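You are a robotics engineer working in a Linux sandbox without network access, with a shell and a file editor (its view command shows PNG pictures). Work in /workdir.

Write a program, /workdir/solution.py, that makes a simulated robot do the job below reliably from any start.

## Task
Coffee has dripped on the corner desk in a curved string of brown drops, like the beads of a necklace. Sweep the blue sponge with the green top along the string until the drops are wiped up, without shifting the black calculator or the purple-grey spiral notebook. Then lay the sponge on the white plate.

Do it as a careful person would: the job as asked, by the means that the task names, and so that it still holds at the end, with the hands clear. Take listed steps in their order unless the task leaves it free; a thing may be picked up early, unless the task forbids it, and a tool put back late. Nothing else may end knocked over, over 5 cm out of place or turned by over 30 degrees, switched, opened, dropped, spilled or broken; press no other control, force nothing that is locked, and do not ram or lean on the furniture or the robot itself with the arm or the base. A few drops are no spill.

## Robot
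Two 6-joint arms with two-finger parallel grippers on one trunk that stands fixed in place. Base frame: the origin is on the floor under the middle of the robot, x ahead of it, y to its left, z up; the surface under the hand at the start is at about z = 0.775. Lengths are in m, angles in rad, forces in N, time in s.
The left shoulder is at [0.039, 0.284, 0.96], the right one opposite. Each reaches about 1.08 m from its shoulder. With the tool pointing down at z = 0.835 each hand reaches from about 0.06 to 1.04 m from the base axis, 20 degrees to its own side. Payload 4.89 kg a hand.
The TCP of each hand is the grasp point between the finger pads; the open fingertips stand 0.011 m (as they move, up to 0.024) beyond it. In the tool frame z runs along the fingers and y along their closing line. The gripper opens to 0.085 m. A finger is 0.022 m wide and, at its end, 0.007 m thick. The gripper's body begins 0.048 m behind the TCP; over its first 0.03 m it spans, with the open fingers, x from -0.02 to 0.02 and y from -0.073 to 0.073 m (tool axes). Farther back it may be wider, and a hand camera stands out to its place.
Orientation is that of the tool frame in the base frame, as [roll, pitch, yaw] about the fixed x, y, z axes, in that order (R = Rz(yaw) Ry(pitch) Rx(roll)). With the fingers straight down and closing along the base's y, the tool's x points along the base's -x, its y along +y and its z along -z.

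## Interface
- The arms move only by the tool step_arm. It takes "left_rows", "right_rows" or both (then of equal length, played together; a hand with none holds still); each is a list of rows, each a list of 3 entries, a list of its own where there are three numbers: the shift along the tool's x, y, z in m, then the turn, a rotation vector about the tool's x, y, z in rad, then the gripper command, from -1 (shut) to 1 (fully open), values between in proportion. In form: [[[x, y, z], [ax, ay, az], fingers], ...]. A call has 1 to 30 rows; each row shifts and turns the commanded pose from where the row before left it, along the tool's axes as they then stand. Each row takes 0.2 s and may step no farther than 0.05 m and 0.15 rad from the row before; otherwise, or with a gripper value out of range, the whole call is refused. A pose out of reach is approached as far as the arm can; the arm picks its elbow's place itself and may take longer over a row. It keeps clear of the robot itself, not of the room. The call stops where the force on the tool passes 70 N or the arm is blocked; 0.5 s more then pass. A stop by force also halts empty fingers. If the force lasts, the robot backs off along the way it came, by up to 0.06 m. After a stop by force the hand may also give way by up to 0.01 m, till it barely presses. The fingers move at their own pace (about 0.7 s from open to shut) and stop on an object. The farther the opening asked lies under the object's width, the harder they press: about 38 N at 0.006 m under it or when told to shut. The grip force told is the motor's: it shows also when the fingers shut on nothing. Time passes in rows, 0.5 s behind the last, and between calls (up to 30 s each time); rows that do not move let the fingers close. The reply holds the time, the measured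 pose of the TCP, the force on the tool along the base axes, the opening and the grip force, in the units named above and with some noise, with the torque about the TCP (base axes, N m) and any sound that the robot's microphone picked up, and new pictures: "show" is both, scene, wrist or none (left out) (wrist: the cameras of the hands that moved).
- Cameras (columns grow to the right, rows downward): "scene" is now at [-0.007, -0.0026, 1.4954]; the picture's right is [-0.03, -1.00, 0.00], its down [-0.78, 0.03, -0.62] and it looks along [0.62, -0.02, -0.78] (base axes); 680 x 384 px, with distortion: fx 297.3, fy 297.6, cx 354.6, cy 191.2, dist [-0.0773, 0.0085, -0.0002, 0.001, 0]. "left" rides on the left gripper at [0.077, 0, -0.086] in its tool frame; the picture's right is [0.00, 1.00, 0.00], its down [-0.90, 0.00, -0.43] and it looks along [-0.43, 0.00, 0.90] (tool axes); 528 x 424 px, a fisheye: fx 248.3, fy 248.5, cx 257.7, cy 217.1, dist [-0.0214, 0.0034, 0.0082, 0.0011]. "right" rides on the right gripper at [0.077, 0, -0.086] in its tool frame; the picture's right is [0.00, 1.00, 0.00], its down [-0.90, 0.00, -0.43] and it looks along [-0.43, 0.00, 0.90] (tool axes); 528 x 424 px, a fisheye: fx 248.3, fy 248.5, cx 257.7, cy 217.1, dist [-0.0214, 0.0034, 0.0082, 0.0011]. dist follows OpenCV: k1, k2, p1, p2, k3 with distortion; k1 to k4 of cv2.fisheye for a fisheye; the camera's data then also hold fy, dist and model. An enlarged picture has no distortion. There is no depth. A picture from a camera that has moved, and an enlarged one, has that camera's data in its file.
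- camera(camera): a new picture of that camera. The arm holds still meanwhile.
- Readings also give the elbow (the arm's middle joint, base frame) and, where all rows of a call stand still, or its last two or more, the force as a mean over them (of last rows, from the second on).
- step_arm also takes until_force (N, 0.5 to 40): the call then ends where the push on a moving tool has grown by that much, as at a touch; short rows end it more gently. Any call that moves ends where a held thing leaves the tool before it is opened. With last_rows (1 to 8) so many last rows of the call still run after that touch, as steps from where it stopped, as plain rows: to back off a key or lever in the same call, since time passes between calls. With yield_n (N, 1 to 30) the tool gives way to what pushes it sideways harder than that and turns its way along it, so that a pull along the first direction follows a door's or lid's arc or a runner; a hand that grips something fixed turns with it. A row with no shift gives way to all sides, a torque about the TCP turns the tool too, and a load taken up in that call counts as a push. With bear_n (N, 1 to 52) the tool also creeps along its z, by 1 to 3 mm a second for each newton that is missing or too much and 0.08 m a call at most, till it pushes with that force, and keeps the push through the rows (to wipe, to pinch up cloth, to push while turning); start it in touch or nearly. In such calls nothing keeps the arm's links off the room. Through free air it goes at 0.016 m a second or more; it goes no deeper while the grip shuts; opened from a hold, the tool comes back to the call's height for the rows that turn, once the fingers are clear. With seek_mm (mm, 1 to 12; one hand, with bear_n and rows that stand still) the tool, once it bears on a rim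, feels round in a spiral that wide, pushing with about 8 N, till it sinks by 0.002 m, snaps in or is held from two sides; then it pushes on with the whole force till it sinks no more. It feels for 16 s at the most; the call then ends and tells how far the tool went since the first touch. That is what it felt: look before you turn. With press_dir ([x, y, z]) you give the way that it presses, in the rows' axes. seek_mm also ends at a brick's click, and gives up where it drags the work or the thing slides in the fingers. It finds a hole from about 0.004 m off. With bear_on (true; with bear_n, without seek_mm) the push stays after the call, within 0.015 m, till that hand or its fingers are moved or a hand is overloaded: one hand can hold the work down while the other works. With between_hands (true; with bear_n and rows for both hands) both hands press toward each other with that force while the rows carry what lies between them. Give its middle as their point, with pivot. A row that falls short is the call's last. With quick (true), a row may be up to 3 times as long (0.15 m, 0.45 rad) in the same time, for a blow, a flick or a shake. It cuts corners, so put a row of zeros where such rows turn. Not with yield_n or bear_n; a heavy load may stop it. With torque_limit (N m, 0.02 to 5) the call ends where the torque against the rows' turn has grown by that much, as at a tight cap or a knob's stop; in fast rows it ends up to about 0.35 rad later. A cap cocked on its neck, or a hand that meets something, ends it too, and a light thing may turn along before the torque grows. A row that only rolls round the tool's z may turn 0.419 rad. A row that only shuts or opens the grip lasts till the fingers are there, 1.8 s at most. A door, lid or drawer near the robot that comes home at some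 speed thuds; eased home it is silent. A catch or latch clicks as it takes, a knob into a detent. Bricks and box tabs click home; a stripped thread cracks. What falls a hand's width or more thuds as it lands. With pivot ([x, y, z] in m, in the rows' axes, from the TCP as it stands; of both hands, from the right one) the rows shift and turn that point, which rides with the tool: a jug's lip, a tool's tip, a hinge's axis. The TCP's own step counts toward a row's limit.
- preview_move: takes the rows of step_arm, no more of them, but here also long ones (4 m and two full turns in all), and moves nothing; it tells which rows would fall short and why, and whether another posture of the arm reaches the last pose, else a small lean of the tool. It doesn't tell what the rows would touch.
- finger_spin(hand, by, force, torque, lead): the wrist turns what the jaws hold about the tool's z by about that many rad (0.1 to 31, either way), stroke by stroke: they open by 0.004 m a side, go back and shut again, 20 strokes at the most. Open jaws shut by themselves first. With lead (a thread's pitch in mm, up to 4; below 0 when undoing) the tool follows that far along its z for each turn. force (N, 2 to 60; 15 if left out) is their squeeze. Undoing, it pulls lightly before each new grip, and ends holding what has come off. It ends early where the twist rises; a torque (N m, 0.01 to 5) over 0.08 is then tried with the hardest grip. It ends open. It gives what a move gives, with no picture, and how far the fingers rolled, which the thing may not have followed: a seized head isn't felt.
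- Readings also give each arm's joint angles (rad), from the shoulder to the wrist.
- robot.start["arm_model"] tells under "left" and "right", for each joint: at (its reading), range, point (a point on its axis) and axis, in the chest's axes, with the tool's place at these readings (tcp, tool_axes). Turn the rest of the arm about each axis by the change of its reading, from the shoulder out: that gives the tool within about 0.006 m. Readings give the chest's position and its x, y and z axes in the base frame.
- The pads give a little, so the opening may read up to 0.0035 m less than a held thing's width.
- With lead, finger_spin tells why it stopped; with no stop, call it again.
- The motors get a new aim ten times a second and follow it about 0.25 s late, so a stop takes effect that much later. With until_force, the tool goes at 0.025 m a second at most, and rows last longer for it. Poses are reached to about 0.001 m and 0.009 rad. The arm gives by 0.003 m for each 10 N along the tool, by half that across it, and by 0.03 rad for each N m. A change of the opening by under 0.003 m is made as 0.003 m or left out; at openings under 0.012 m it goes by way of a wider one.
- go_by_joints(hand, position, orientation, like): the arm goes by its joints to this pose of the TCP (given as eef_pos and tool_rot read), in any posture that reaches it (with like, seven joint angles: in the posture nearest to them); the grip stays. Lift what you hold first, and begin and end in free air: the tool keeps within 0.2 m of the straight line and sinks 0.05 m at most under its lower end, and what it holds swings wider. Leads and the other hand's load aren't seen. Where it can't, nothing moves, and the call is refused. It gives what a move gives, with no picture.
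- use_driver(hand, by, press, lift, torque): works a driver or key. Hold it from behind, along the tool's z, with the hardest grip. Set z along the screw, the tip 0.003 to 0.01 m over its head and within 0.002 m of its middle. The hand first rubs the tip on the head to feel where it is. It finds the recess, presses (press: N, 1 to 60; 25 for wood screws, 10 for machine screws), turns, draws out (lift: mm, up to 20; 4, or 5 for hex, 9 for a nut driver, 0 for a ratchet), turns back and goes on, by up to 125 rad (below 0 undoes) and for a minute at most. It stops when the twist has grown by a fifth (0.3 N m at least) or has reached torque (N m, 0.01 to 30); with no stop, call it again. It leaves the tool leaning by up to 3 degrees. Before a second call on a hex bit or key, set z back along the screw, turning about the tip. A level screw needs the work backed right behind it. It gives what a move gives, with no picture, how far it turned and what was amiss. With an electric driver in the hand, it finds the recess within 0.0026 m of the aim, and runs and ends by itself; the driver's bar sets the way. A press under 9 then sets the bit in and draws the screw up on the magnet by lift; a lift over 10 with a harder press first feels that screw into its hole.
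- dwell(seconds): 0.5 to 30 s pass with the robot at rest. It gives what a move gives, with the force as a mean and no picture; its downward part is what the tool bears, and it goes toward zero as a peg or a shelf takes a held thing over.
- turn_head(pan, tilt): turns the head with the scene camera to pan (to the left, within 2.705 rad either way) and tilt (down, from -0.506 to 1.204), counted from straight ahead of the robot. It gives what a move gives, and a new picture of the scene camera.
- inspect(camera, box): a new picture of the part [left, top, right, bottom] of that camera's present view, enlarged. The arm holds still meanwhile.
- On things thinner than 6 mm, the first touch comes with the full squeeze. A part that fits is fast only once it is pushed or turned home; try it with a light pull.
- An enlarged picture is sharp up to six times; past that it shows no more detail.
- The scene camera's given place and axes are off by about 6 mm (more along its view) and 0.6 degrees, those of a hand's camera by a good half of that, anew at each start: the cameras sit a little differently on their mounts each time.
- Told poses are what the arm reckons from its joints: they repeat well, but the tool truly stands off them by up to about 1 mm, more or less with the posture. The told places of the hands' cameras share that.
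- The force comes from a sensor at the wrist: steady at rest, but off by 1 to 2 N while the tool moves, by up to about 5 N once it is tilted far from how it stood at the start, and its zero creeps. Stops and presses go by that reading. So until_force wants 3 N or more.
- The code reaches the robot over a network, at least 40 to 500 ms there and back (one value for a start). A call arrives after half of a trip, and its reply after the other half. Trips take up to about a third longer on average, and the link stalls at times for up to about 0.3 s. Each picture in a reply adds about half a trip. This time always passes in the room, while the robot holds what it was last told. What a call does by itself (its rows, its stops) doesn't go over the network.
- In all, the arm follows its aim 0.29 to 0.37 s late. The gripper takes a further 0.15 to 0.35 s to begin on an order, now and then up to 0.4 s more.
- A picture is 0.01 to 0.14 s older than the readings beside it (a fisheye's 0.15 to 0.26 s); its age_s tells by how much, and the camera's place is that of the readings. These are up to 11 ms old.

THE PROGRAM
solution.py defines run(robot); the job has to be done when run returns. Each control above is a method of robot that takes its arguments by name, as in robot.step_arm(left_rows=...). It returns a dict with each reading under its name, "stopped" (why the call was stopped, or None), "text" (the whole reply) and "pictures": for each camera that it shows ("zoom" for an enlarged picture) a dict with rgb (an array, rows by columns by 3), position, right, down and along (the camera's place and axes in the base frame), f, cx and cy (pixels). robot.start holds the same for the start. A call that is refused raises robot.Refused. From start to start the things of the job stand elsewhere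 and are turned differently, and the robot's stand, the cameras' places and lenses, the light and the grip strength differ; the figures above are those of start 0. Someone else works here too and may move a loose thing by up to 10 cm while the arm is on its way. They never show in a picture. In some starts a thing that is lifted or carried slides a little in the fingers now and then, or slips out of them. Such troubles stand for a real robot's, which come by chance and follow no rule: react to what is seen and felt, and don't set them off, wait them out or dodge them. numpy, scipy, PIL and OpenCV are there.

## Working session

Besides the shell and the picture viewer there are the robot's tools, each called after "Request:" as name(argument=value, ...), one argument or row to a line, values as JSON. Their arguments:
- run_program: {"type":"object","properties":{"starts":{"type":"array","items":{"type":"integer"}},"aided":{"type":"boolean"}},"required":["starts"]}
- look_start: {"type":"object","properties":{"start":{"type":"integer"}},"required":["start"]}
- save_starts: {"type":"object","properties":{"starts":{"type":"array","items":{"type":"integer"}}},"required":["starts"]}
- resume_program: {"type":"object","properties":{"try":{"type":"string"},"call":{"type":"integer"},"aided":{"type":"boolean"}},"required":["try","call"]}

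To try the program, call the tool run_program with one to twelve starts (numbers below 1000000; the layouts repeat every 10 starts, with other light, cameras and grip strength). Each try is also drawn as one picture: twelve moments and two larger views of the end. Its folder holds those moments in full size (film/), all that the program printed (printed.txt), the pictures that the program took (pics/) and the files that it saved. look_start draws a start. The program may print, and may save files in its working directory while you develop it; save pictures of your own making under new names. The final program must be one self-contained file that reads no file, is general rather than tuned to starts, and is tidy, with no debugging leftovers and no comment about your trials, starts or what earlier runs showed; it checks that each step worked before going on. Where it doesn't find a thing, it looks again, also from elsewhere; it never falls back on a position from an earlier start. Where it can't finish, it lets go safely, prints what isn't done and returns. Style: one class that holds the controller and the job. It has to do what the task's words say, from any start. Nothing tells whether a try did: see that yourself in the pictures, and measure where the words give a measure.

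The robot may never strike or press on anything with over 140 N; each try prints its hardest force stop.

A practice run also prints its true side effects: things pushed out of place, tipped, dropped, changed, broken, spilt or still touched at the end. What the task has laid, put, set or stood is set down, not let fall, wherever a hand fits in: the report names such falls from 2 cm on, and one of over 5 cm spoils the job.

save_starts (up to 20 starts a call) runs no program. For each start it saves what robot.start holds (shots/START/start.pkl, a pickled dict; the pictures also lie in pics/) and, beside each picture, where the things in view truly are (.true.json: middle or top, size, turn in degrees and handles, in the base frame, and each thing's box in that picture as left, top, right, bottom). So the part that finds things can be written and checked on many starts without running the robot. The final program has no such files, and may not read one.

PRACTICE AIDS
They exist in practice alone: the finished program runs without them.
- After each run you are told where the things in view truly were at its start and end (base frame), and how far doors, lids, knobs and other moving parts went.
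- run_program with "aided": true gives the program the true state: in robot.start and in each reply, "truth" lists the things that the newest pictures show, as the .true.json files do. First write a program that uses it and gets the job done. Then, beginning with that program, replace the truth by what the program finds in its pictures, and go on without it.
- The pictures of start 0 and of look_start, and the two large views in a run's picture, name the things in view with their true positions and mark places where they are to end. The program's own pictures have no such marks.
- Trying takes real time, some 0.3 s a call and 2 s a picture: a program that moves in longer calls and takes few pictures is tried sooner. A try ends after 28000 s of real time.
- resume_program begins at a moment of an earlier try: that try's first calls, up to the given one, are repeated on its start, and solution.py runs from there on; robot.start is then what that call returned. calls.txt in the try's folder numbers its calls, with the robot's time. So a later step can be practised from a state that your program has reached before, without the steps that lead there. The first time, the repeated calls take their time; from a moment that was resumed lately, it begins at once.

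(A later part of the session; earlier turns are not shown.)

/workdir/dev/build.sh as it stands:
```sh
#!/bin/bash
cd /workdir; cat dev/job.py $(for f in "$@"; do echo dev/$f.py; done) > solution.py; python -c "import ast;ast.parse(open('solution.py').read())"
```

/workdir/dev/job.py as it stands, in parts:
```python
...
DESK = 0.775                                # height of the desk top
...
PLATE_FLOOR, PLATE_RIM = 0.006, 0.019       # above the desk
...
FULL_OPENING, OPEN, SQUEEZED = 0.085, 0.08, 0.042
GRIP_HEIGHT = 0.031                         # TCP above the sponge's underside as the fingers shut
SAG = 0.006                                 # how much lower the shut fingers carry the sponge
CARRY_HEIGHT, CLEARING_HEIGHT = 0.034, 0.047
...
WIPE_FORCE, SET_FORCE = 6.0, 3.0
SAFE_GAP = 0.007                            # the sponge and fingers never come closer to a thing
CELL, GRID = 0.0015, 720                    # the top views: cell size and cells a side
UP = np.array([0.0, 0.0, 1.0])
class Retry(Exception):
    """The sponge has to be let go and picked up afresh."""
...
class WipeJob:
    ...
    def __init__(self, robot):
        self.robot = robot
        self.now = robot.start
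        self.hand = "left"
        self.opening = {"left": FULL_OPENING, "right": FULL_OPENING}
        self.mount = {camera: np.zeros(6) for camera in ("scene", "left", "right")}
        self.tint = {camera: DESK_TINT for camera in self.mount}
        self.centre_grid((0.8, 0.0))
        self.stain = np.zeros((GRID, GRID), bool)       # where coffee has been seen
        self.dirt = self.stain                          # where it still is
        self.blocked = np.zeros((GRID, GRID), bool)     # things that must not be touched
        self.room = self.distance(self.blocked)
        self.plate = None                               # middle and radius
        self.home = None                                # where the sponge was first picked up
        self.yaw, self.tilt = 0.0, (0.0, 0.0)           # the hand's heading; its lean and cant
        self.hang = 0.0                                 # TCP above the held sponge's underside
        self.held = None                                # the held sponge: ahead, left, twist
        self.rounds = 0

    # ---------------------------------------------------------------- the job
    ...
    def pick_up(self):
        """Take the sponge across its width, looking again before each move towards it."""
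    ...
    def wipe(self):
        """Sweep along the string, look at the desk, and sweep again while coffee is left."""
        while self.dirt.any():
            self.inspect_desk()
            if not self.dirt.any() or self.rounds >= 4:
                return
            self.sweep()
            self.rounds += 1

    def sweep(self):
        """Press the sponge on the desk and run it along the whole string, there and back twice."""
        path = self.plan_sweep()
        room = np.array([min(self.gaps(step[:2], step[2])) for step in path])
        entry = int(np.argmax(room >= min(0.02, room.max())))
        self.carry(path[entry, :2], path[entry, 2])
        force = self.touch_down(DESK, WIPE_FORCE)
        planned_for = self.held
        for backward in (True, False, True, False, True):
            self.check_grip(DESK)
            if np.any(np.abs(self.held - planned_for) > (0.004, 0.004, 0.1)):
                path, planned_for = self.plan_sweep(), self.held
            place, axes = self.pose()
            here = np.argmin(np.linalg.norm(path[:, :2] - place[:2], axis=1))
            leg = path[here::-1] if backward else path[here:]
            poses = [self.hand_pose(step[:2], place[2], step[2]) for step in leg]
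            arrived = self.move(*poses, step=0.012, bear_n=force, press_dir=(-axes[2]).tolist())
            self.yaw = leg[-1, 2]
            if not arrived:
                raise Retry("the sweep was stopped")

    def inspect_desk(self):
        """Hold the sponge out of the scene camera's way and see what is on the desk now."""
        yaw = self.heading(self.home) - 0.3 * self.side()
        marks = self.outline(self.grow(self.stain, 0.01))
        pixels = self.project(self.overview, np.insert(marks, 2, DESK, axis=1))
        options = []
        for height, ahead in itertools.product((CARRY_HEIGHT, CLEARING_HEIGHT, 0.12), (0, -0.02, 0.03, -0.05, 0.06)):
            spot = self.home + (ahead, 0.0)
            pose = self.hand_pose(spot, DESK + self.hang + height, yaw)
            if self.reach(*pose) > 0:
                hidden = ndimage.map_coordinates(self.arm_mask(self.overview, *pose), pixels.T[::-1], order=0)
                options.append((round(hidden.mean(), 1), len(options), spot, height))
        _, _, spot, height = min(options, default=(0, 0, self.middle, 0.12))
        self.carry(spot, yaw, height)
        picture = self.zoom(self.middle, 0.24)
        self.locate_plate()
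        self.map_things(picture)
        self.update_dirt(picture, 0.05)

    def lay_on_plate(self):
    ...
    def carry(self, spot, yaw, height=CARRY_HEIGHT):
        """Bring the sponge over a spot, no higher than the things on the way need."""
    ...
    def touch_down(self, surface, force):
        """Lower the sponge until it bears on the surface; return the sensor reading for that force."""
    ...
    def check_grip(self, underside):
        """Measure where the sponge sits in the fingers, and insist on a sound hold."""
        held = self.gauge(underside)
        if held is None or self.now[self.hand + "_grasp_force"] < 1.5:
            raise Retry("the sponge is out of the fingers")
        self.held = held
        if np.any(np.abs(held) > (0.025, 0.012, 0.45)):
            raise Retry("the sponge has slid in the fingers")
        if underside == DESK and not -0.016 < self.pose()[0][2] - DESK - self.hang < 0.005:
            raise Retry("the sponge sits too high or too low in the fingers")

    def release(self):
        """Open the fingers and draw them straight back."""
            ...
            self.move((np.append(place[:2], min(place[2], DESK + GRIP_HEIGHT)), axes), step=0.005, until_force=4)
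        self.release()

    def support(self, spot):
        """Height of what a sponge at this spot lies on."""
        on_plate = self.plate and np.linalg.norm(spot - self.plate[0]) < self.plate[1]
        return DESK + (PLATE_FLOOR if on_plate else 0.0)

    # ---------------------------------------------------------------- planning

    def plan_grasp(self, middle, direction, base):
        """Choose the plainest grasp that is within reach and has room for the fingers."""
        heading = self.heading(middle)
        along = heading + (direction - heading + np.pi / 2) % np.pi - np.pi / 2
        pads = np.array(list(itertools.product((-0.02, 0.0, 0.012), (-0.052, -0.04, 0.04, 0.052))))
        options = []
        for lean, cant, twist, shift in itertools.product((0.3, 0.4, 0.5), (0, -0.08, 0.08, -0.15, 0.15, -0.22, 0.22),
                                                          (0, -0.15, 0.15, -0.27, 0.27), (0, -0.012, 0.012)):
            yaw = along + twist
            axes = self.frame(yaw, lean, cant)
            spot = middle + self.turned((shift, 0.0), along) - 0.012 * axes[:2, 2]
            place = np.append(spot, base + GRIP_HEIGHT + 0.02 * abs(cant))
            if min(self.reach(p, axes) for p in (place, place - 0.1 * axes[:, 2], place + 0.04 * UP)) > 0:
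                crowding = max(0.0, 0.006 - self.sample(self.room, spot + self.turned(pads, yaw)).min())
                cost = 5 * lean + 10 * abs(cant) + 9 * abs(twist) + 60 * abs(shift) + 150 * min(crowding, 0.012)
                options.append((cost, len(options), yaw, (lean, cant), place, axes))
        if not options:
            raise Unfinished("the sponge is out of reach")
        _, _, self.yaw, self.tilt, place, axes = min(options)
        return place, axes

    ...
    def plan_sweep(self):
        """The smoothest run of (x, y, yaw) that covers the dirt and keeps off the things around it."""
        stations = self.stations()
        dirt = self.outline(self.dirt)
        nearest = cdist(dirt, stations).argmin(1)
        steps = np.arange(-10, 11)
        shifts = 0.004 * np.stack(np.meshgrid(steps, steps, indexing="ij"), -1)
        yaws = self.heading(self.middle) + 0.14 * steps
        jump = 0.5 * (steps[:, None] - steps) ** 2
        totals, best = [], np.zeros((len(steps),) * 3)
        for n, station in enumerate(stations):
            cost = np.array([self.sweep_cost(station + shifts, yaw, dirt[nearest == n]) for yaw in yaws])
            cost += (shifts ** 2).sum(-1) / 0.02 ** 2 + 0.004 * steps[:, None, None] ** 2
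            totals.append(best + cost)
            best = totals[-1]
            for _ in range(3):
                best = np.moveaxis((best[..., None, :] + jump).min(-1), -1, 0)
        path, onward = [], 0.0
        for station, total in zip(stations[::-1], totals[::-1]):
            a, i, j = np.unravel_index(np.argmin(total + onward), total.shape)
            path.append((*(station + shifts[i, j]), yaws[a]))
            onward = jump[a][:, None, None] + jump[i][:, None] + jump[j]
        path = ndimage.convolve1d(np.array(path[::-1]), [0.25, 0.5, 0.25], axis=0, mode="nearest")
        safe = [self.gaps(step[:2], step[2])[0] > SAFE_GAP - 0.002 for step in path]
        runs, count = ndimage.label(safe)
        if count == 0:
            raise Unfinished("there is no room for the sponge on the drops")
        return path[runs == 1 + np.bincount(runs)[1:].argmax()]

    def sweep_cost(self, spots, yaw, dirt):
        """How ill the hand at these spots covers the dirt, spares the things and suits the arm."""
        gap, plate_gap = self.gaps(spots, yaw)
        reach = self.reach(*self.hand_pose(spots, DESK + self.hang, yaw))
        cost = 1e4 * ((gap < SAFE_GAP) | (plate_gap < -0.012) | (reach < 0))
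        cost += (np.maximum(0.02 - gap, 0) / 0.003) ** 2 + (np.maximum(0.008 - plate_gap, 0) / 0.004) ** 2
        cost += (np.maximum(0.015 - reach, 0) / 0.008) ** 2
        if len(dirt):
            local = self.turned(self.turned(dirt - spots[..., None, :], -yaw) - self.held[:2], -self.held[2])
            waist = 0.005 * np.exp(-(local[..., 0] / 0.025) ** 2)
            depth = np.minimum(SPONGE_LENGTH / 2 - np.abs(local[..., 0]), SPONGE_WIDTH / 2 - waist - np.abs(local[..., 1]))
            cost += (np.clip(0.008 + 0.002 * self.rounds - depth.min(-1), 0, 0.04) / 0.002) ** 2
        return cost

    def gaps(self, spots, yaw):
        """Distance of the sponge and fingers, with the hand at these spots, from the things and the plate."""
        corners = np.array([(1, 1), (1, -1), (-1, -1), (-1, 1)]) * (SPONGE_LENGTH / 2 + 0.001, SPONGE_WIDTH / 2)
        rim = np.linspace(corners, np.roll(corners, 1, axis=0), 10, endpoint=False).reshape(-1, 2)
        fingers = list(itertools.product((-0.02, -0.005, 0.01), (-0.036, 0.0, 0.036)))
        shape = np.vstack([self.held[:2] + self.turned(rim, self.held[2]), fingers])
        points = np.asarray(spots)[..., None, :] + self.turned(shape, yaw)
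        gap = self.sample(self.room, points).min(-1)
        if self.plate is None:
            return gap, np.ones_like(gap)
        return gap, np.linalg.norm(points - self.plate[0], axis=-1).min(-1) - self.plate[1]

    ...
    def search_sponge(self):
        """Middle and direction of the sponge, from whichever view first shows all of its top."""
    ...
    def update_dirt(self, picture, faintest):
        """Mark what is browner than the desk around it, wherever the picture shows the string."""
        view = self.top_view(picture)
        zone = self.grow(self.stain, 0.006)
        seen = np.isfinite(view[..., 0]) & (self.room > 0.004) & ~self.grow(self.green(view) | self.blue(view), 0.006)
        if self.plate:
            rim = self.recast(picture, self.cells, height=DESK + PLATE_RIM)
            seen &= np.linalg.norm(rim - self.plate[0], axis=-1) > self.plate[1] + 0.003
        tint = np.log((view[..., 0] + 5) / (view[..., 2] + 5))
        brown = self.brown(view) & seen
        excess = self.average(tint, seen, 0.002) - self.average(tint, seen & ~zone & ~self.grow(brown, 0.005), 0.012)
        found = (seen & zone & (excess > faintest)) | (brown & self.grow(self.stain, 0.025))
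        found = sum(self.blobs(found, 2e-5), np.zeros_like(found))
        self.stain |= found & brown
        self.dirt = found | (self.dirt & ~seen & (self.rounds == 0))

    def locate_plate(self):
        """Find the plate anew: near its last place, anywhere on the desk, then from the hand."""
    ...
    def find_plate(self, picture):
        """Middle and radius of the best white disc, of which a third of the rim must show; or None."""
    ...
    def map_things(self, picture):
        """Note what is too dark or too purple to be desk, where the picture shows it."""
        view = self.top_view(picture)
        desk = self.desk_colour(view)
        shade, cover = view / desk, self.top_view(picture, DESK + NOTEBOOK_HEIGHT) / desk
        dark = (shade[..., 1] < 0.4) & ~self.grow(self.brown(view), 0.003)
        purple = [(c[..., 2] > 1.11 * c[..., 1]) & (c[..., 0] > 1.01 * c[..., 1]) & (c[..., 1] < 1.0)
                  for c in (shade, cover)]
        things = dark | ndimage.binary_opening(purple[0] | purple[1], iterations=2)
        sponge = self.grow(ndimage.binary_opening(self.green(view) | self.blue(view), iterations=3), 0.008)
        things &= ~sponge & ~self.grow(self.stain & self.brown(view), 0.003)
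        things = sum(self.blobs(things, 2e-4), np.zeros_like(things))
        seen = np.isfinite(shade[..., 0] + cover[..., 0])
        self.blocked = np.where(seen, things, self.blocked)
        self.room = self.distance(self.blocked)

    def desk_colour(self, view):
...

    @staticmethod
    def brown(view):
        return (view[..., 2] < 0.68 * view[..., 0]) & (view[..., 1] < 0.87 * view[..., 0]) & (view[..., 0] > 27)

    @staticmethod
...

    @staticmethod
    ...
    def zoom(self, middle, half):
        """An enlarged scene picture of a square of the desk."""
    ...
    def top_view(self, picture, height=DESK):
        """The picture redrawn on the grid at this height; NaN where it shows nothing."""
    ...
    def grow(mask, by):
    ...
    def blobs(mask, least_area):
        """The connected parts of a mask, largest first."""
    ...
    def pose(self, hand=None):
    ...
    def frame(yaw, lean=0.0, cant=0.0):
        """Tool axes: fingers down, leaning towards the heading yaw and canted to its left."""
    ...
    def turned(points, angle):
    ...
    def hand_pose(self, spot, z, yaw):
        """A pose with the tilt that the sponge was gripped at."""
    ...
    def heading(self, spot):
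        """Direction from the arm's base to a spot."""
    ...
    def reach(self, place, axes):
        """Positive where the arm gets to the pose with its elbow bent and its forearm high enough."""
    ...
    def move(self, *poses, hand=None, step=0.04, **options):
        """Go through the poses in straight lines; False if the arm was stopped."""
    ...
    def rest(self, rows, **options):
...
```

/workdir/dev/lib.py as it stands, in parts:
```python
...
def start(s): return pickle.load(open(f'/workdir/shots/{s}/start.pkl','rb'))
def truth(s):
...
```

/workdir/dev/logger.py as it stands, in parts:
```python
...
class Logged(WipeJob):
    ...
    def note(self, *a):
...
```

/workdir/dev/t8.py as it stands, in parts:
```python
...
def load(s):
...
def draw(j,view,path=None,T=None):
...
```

```bash
cd /workdir/dev; cat > t14.py <<'E'
from t8 import *
ims=[]
for s in range(20,30):
    j,D,dev=load(s);T=truth(s%10);j.hang=0.037;j.held=np.zeros(3);old=j.blocked.copy()
    p=dev('zoom3');j.map_things(p);new=j.blocked&~j.grow(old,0.003)&(np.linalg.norm(j.cells-j.middle,axis=-1)<0.17)
    print(s,j.pose()[0].round(3),'new cm2',round(new.sum()*CELL**2*1e4,1),'lost cm2',round((old&~j.grow(j.blocked,0.003)&(np.linalg.norm(j.cells-j.middle,axis=-1)<0.17)).sum()*CELL**2*1e4,1))
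    ims.append(cv2.resize(draw(j,j.top_view(p),None,T),None,fx=0.75,fy=0.75,interpolation=cv2.INTER_AREA))
cv2.imwrite('/tmp/a.png',np.vstack([np.hstack(ims[i:i+5]) for i in (0,5)]))
E
python t14.py
```

```text
20 [0.799 0.055 0.849] new cm2 0.3 lost cm2 1.1
21 [0.713 0.103 0.848] new cm2 0.0 lost cm2 0.0
22 [0.756 0.066 0.848] new cm2 0.0 lost cm2 0.0
23 [0.813 0.07  0.848] new cm2 0.0 lost cm2 0.0
24 [0.807 0.045 0.847] new cm2 0.4 lost cm2 0.0
25 [0.858 0.042 0.847] new cm2 0.0 lost cm2 0.0
26 [0.804 0.108 0.847] new cm2 1.6 lost cm2 2.1
27 [0.815 0.064 0.848] new cm2 0.0 lost cm2 0.0
28 [ 0.828 -0.013  0.848] new cm2 0.1 lost cm2 0.0
29 [0.827 0.078 0.848] new cm2 0.4 lost cm2 0.5
```

View /tmp/a.png

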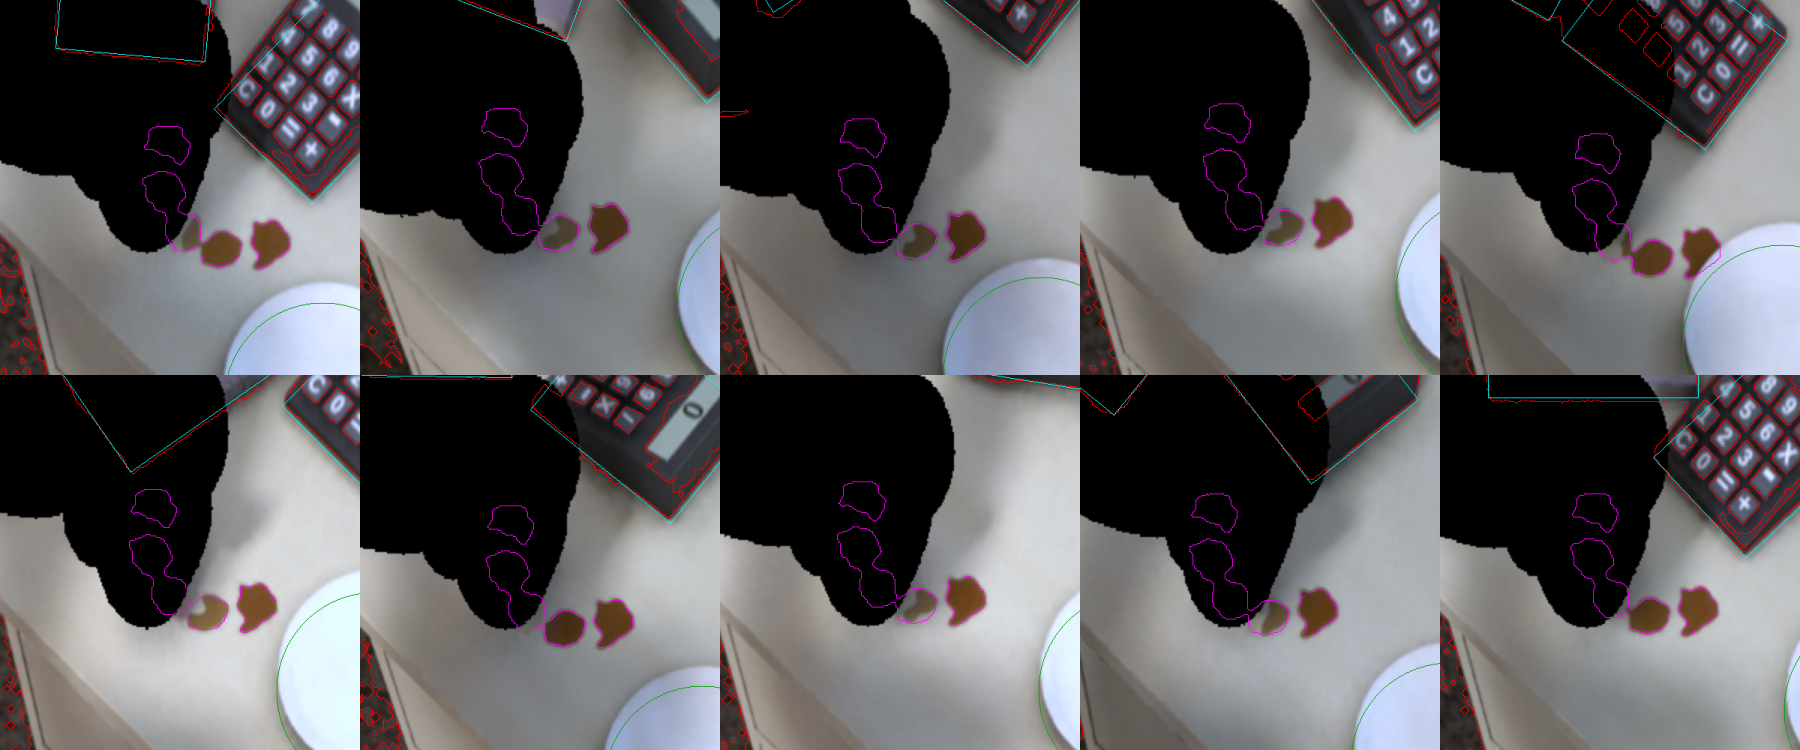

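```bash
cd /workdir/dev; python - <<'E'
s=open('job.py').read()
def rep(a,b):
    global s
    assert s.count(a)==1,(a,s.count(a))
    s=s.replace(a,b)
def block(start,end,new):
    global s
    a=s.index(start);b=s.index(end,a);s=s[:a]+new+s[b:]
rep("SAG = 0.006 ","SAG = 0.008 ")
rep("CELL, GRID =","PASSES = 3.5                                # over the whole string, so that not even a film stays\nMOST_ROUNDS = 5\nCELL, GRID =")
rep("""        self.rounds = 0
""","""        self.rounds, self.passes = 0, 0.0
""")
s=s.replace("self.rounds >= 4","self.rounds >= MOST_ROUNDS")
block("    def sweep(self):","    def inspect_desk(self):",'''    def sweep(self):
        """Press the sponge on the desk and run it along the whole string, there and back twice.

        Before each pass the grip and the desk are looked at again, and the pass ends short of
        whatever has come into its way.
        """
        path = self.plan_sweep()
        room = np.array([min(self.gaps(step[:2], step[2])) for step in path])
        here = int(np.argmax(room >= min(0.02, room.max())))
        self.carry(path[here, :2], path[here, 2])
        self.watch_desk()
        if not self.is_clear(path[here]):
            return
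        force = self.touch_down(DESK, WIPE_FORCE)
        for way in (-1, 1, -1, 1, -1):
            self.check_grip(DESK)
            self.watch_desk()
            leg = list(itertools.takewhile(self.is_clear, path[here::way]))
            if not leg:
                return
            place, axes = self.pose()
            poses = [self.hand_pose(step[:2], place[2], step[2]) for step in leg]
            if not self.move(*poses, step=0.012, bear_n=force, press_dir=(-axes[2]).tolist()):
                raise Retry("the sweep was stopped")
            here += way * (len(leg) - 1)
            self.yaw = path[here, 2]
            self.passes += len(leg) / len(path)

    def watch_desk(self):
        """Bring the map up to date wherever the arm leaves the desk in view; return the picture."""
        picture = self.zoom(self.middle, 0.24)
        self.plate = self.find_plate(picture) or self.plate
        self.map_things(picture)
        return picture

''')
rep("""        picture = self.zoom(self.middle, 0.24)
        self.locate_plate()
        self.map_things(picture)
        self.update_dirt(picture, 0.05)
""","""        self.update_dirt(self.watch_desk(), 0.05)
""")
rep("""        self.dirt = found | (self.dirt & ~seen & (self.rounds == 0))
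""","""        self.dirt = found | self.stain if self.passes < PASSES else found
""")
rep("""        safe = [self.gaps(step[:2], step[2])[0] > SAFE_GAP - 0.002 for step in path]
        runs, count = ndimage.label(safe)
""","""        runs, count = ndimage.label([self.is_clear(step) for step in path])
""")
rep("""    def gaps(self, spots, yaw):
""",'''    def is_clear(self, step):
        gap, plate_gap = self.gaps(step[:2], step[2])
        return gap > SAFE_GAP - 0.002 and plate_gap > -NUDGE - 0.004

    def gaps(self, spots, yaw):
''')
rep("(plate_gap < -0.012)","(plate_gap < -NUDGE)")
rep("PASSES = 3.5 ","NUDGE = 0.012                               # how far the plate may be eased aside for a drop under its rim\nPASSES = 3.5 ")
rep("""        things &= ~sponge & ~self.grow(self.stain & self.brown(view), 0.003)
        things = sum(self.blobs(things, 2e-4), np.zeros_like(things))
        seen = np.isfinite(shade[..., 0] + cover[..., 0])
        self.blocked = np.where(seen, things, self.blocked)
""","""        things &= ~sponge & ~self.grow(self.stain & (shade[..., 0] > 1.1 * shade[..., 2]), 0.003)
        seen = np.isfinite(shade[..., 0] + cover[..., 0])
        self.blocked = self.without_specks(np.where(seen, things, self.blocked), 2e-4)
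""")
rep("""        found = sum(self.blobs(found, 2e-5), np.zeros_like(found))
""","""        found = self.without_specks(found, 2e-5)
""")
rep("""    @staticmethod
    def average(""","""    def without_specks(self, mask, least_area):
        return np.any([np.zeros_like(mask), *self.blobs(mask, least_area)], axis=0)

    @staticmethod
    def average(""")
block("    def support(self, spot):","    # ---------------------------------------------------------------- planning",'''    def support(self, spot):
        """Height of the underside of a sponge at this spot: on the desk, on the plate or across its rim."""
        if self.plate is None:
            return DESK
        beyond_rim = np.linalg.norm(spot - self.plate[0]) - self.plate[1]
        return DESK + np.interp(beyond_rim, (-0.07, 0.0, 0.025, 0.04), (PLATE_FLOOR, PLATE_RIM, 0.01, 0.0))

''')
rep("""                cost = 5 * lean + 10 * abs(cant) + 9 * abs(twist) + 60 * abs(shift) + 150 * min(crowding, 0.012)
""","""                stretch = max(0.0, -self.reach(far_end, self.frame(self.heading(far_end[:2]), lean, cant)))
                cost = 5 * lean + 10 * abs(cant) + 9 * abs(twist) + 60 * abs(shift)
                cost += 150 * (min(crowding, 0.012) + min(stretch, 0.02))
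""")
rep("""        pads = np.array(list(itertools.product((-0.02, 0.0, 0.012)""","""        drops = self.cells[self.stain]
        far_end = np.append(drops[drops[:, 0].argmax()] - (0.02, 0.0), DESK + GRIP_HEIGHT)
        pads = np.array(list(itertools.product((-0.02, 0.0, 0.012)""")
rep('''"""Choose the plainest grasp that is within reach and has room for the fingers."""''','''"""Choose the plainest grasp that is within reach, has room for the fingers and suits the sweep."""''')
open('job.py','w').write(s)
E
python t8.py | sed 's/np.float64//g' | grep -E 'plan|grasp'| cut -c1-60; python t14.py
```

```text
  grasp 0.46 (0.3, 0) down (1.1, -0.2, -0.02) shut (0.8, -0.
  plan 27 0.8 [18.8  7.8] [-1.03 -0.85 -0.47 -0.47]
  grasp -0.59 (0.3, 0) down (2.6, -0.2, -0.0) shut (1.3, -0.
  plan 27 0.8 [32.4 45.3] [-1.03 -0.99 -0.47 -0.47]
  grasp 0.05 (0.3, 0) down (1.0, -0.3, -0.0) shut (0.1, -0.2
  plan 27 0.8 [90.8 12.2] [-0.9  -0.87 -0.48 -0.48]
  grasp 1.3 (0.3, 0) down (0.1, 0.3, 0.01) shut (0.3, 0.2, 0
  plan 27 0.8 [67.2 37.3] [-1.01 -0.97 -0.45 -0.45]
  grasp 0.48 (0.3, 0) down (0.9, -0.8, 0.01) shut (-0.1, -0.
  plan 27 0.8 [19.9  0.3] [-0.9  -0.86 -0.2   0.75]
  grasp 0.98 (0.3, -0.08) down (0.5, -0.1, -0.01) shut (0.1,
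  plan 27 0.8 [10.4  8.5] [ 0.53  0.77  0.39 -0.31]
  grasp 0.93 (0.3, 0) down (-0.2, -0.6, 0.01) shut (-0.9, -0
  plan 27 0.8 [36.2 37.7] [-0.97 -0.83 -0.55 -0.55]
  grasp 0.54 (0.3, 0) down (0.4, 0.0, -0.0) shut (-0.8, -0.0
  plan 27 0.8 [98.6 53.6] [-1.01 -0.98 -0.45 -0.45]
  grasp -1.11 (0.3, 0) down (-0.1, 0.3, 0.01) shut (-0.6, 1.
  plan 27 0.8 [34.5 57.2] [-0.94 -0.91 -0.52 -0.52]
  grasp 0.84 (0.3, 0) down (-0.8, -1.2, 0.0) shut (-1.0, -0.
  plan 27 0.8 [21.5 67.3] [-0.99 -0.96 -0.43 -0.43]
20 [0.799 0.055 0.849] new cm2 0.3 lost cm2 1.1
21 [0.713 0.103 0.848] new cm2 0.0 lost cm2 0.0
22 [0.756 0.066 0.848] new cm2 0.0 lost cm2 0.0
23 [0.813 0.07  0.848] new cm2 0.0 lost cm2 0.0
24 [0.807 0.045 0.847] new cm2 0.4 lost cm2 0.0
25 [0.858 0.042 0.847] new cm2 0.0 lost cm2 0.0
26 [0.804 0.108 0.847] new cm2 1.6 lost cm2 2.1
27 [0.815 0.064 0.848] new cm2 0.0 lost cm2 0.0
28 [ 0.828 -0.013  0.848] new cm2 0.1 lost cm2 0.0
29 [0.827 0.078 0.848] new cm2 0.4 lost cm2 0.5
```

```bash
cd /workdir/dev; python - <<'E'
s=open('job.py').read()
def rep(a,b):
    global s
    assert s.count(a)==1,(a,s.count(a))
    s=s.replace(a,b)
rep("self.dirt = found | self.stain if self.passes < PASSES else found","self.dirt = (found | self.stain) if self.passes < PASSES else found")
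rep("if underside == DESK and not -0.016 < self.pose()[0][2] - DESK - self.hang < 0.005:","if underside == DESK and not 0.025 < self.pose()[0][2] - DESK < self.hang + 0.005:")
open('job.py','w').write(s)
E
cat > faults.py <<'E'


SP = [(0.822, 0.16), (0.878, 0.262), (0.918, 0.223), (0.877, 0.228), (0.853, 0.175), (0.95, 0.133), (0.765, 0.195), (0.94, 0.206), (0.904, 0.145), (0.886, 0.202)]
class Faulty(Logged):
    def __init__(self, robot, fault):
        super().__init__(robot); self.fault = fault; self.armed = True
    def fire(self, kind):
        if self.armed and self.fault[0] == kind:
            self.armed = False; self.note("FAULT", self.fault); return True
    def drop(self):
        self.opening[self.hand] = 0.07; self.rest(4); self.move((self.pose()[0] + (0, 0, 0.03), self.pose()[1])); self.opening[self.hand] = SQUEEZED; self.rest(4)
    def survey(self):
        if self.fault[0] == "right":
            real = self.find_sponge; self.find_sponge = lambda p: (np.array([0.8, -0.5]), 0); super().survey(); self.find_sponge = real
        else:
            super().survey()
    def watch_desk(self):
        if self.fire("home"): self.drop()
        if self.passes > 0.9 and self.fire("sweep"):
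            self.opening[self.hand] = 0.07; self.rest(4)
        return super().watch_desk()
    def lay_on_plate(self):
        if self.fire("rim"):
            self.locate_plate(); d = self.middle - self.plate[0]; spot = self.plate[0] + self.fault[1] * d / np.linalg.norm(d)
            self.carry(spot, np.arctan2(d[1], d[0]) + self.fault[2]); self.drop(); self.check_grip(DESK + 0.06)
        super().lay_on_plate()
    def touch_down(self, surface, force):
        if force == SET_FORCE and self.fire("plate"):
            self.move((self.pose()[0] + (*self.fault[1], 0), self.pose()[1]))
        return super().touch_down(surface, force)
    def plan_grasp(self, middle, direction, base):
        self.count = getattr(self, "count", 0) + 1
        if self.count == 2 and self.fire("sponge"):
            middle = middle + self.turned(self.fault[1], direction)
        return super().plan_grasp(middle, direction, base)

def run(robot):
    t = robot.start["truth"]; t = t["things"] if isinstance(t, dict) else t
    c = [x for x in t if x["name"] == "sponge"][0]["centre"][:2]
    fault = FAULTS[int(np.argmin(np.linalg.norm(np.array(SP) - c, axis=1)))]
    if fault[0] == "far":
        pre = Logged(robot); pre.survey(); sp = pre.search_sponge(); real = pre.plan_grasp
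        pre.plan_grasp(np.array(fault[1]), fault[2], DESK); tilt = pre.tilt
        def forced(m, d, b):
            p, a = real(m, d, b); pre.tilt = (0.5, tilt[1]); a = pre.frame(pre.yaw, *pre.tilt); return np.append(m - 0.012 * a[:2, 2], p[2] + 0.003), a
        pre.plan_grasp = forced; pre.pick_up(); pre.carry(np.array(fault[1]) - 0.006 * np.array([1, 0]), fault[2]); pre.touch_down(DESK, 3); pre.release()
        robot_now = pre.now
    elif fault[0] == "push":
        pre = Logged(robot); pre.survey(); mid, r = pre.plate; d = pre.cells[pre.stain]; d = d[np.linalg.norm(d - mid, axis=1).argmin()] - mid; d /= np.linalg.norm(d)
        a = pre.frame(np.arctan2(d[1], d[0])); p = np.append(mid - (r + 0.03) * d, DESK + 0.032); pre.opening["left"] = 0.0
        pre.move((p + (0, 0, 0.1), a), (p, a)); pre.move((p + np.append((0.019 + fault[1]) * d, 0), a), step=0.005); pre.move((p, a)); pre.opening["left"] = 0.085; pre.move((p + (0, 0, 0.15), a))
        robot_now = pre.now
    else:
        robot_now = robot.start
    job = Faulty(robot, fault); job.now = robot_now
    try:
        job.run()
    finally:
        open("log.txt", "w").write("\n".join(job.log) + "\n")
        pickle.dump(job.keep, open("keep.pkl", "wb"))
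        print(fault, "rounds", job.rounds)
E
cat > f1.py <<'E'
FAULTS = {0: ("home",), 1: ("rim", 0.1, 0.0), 2: ("rim", 0.122, 0.0), 3: ("rim", 0.085, -1.5), 4: ("push", 0.022), 5: ("sweep",), 6: ("right",), 7: ("far", (0.995, 0.2), 1.2), 8: ("sponge", (0.0, 0.035)), 9: ("plate", (0.07, 0.07))}
E
./build.sh logger faults f1
```

```text
(no output)
```

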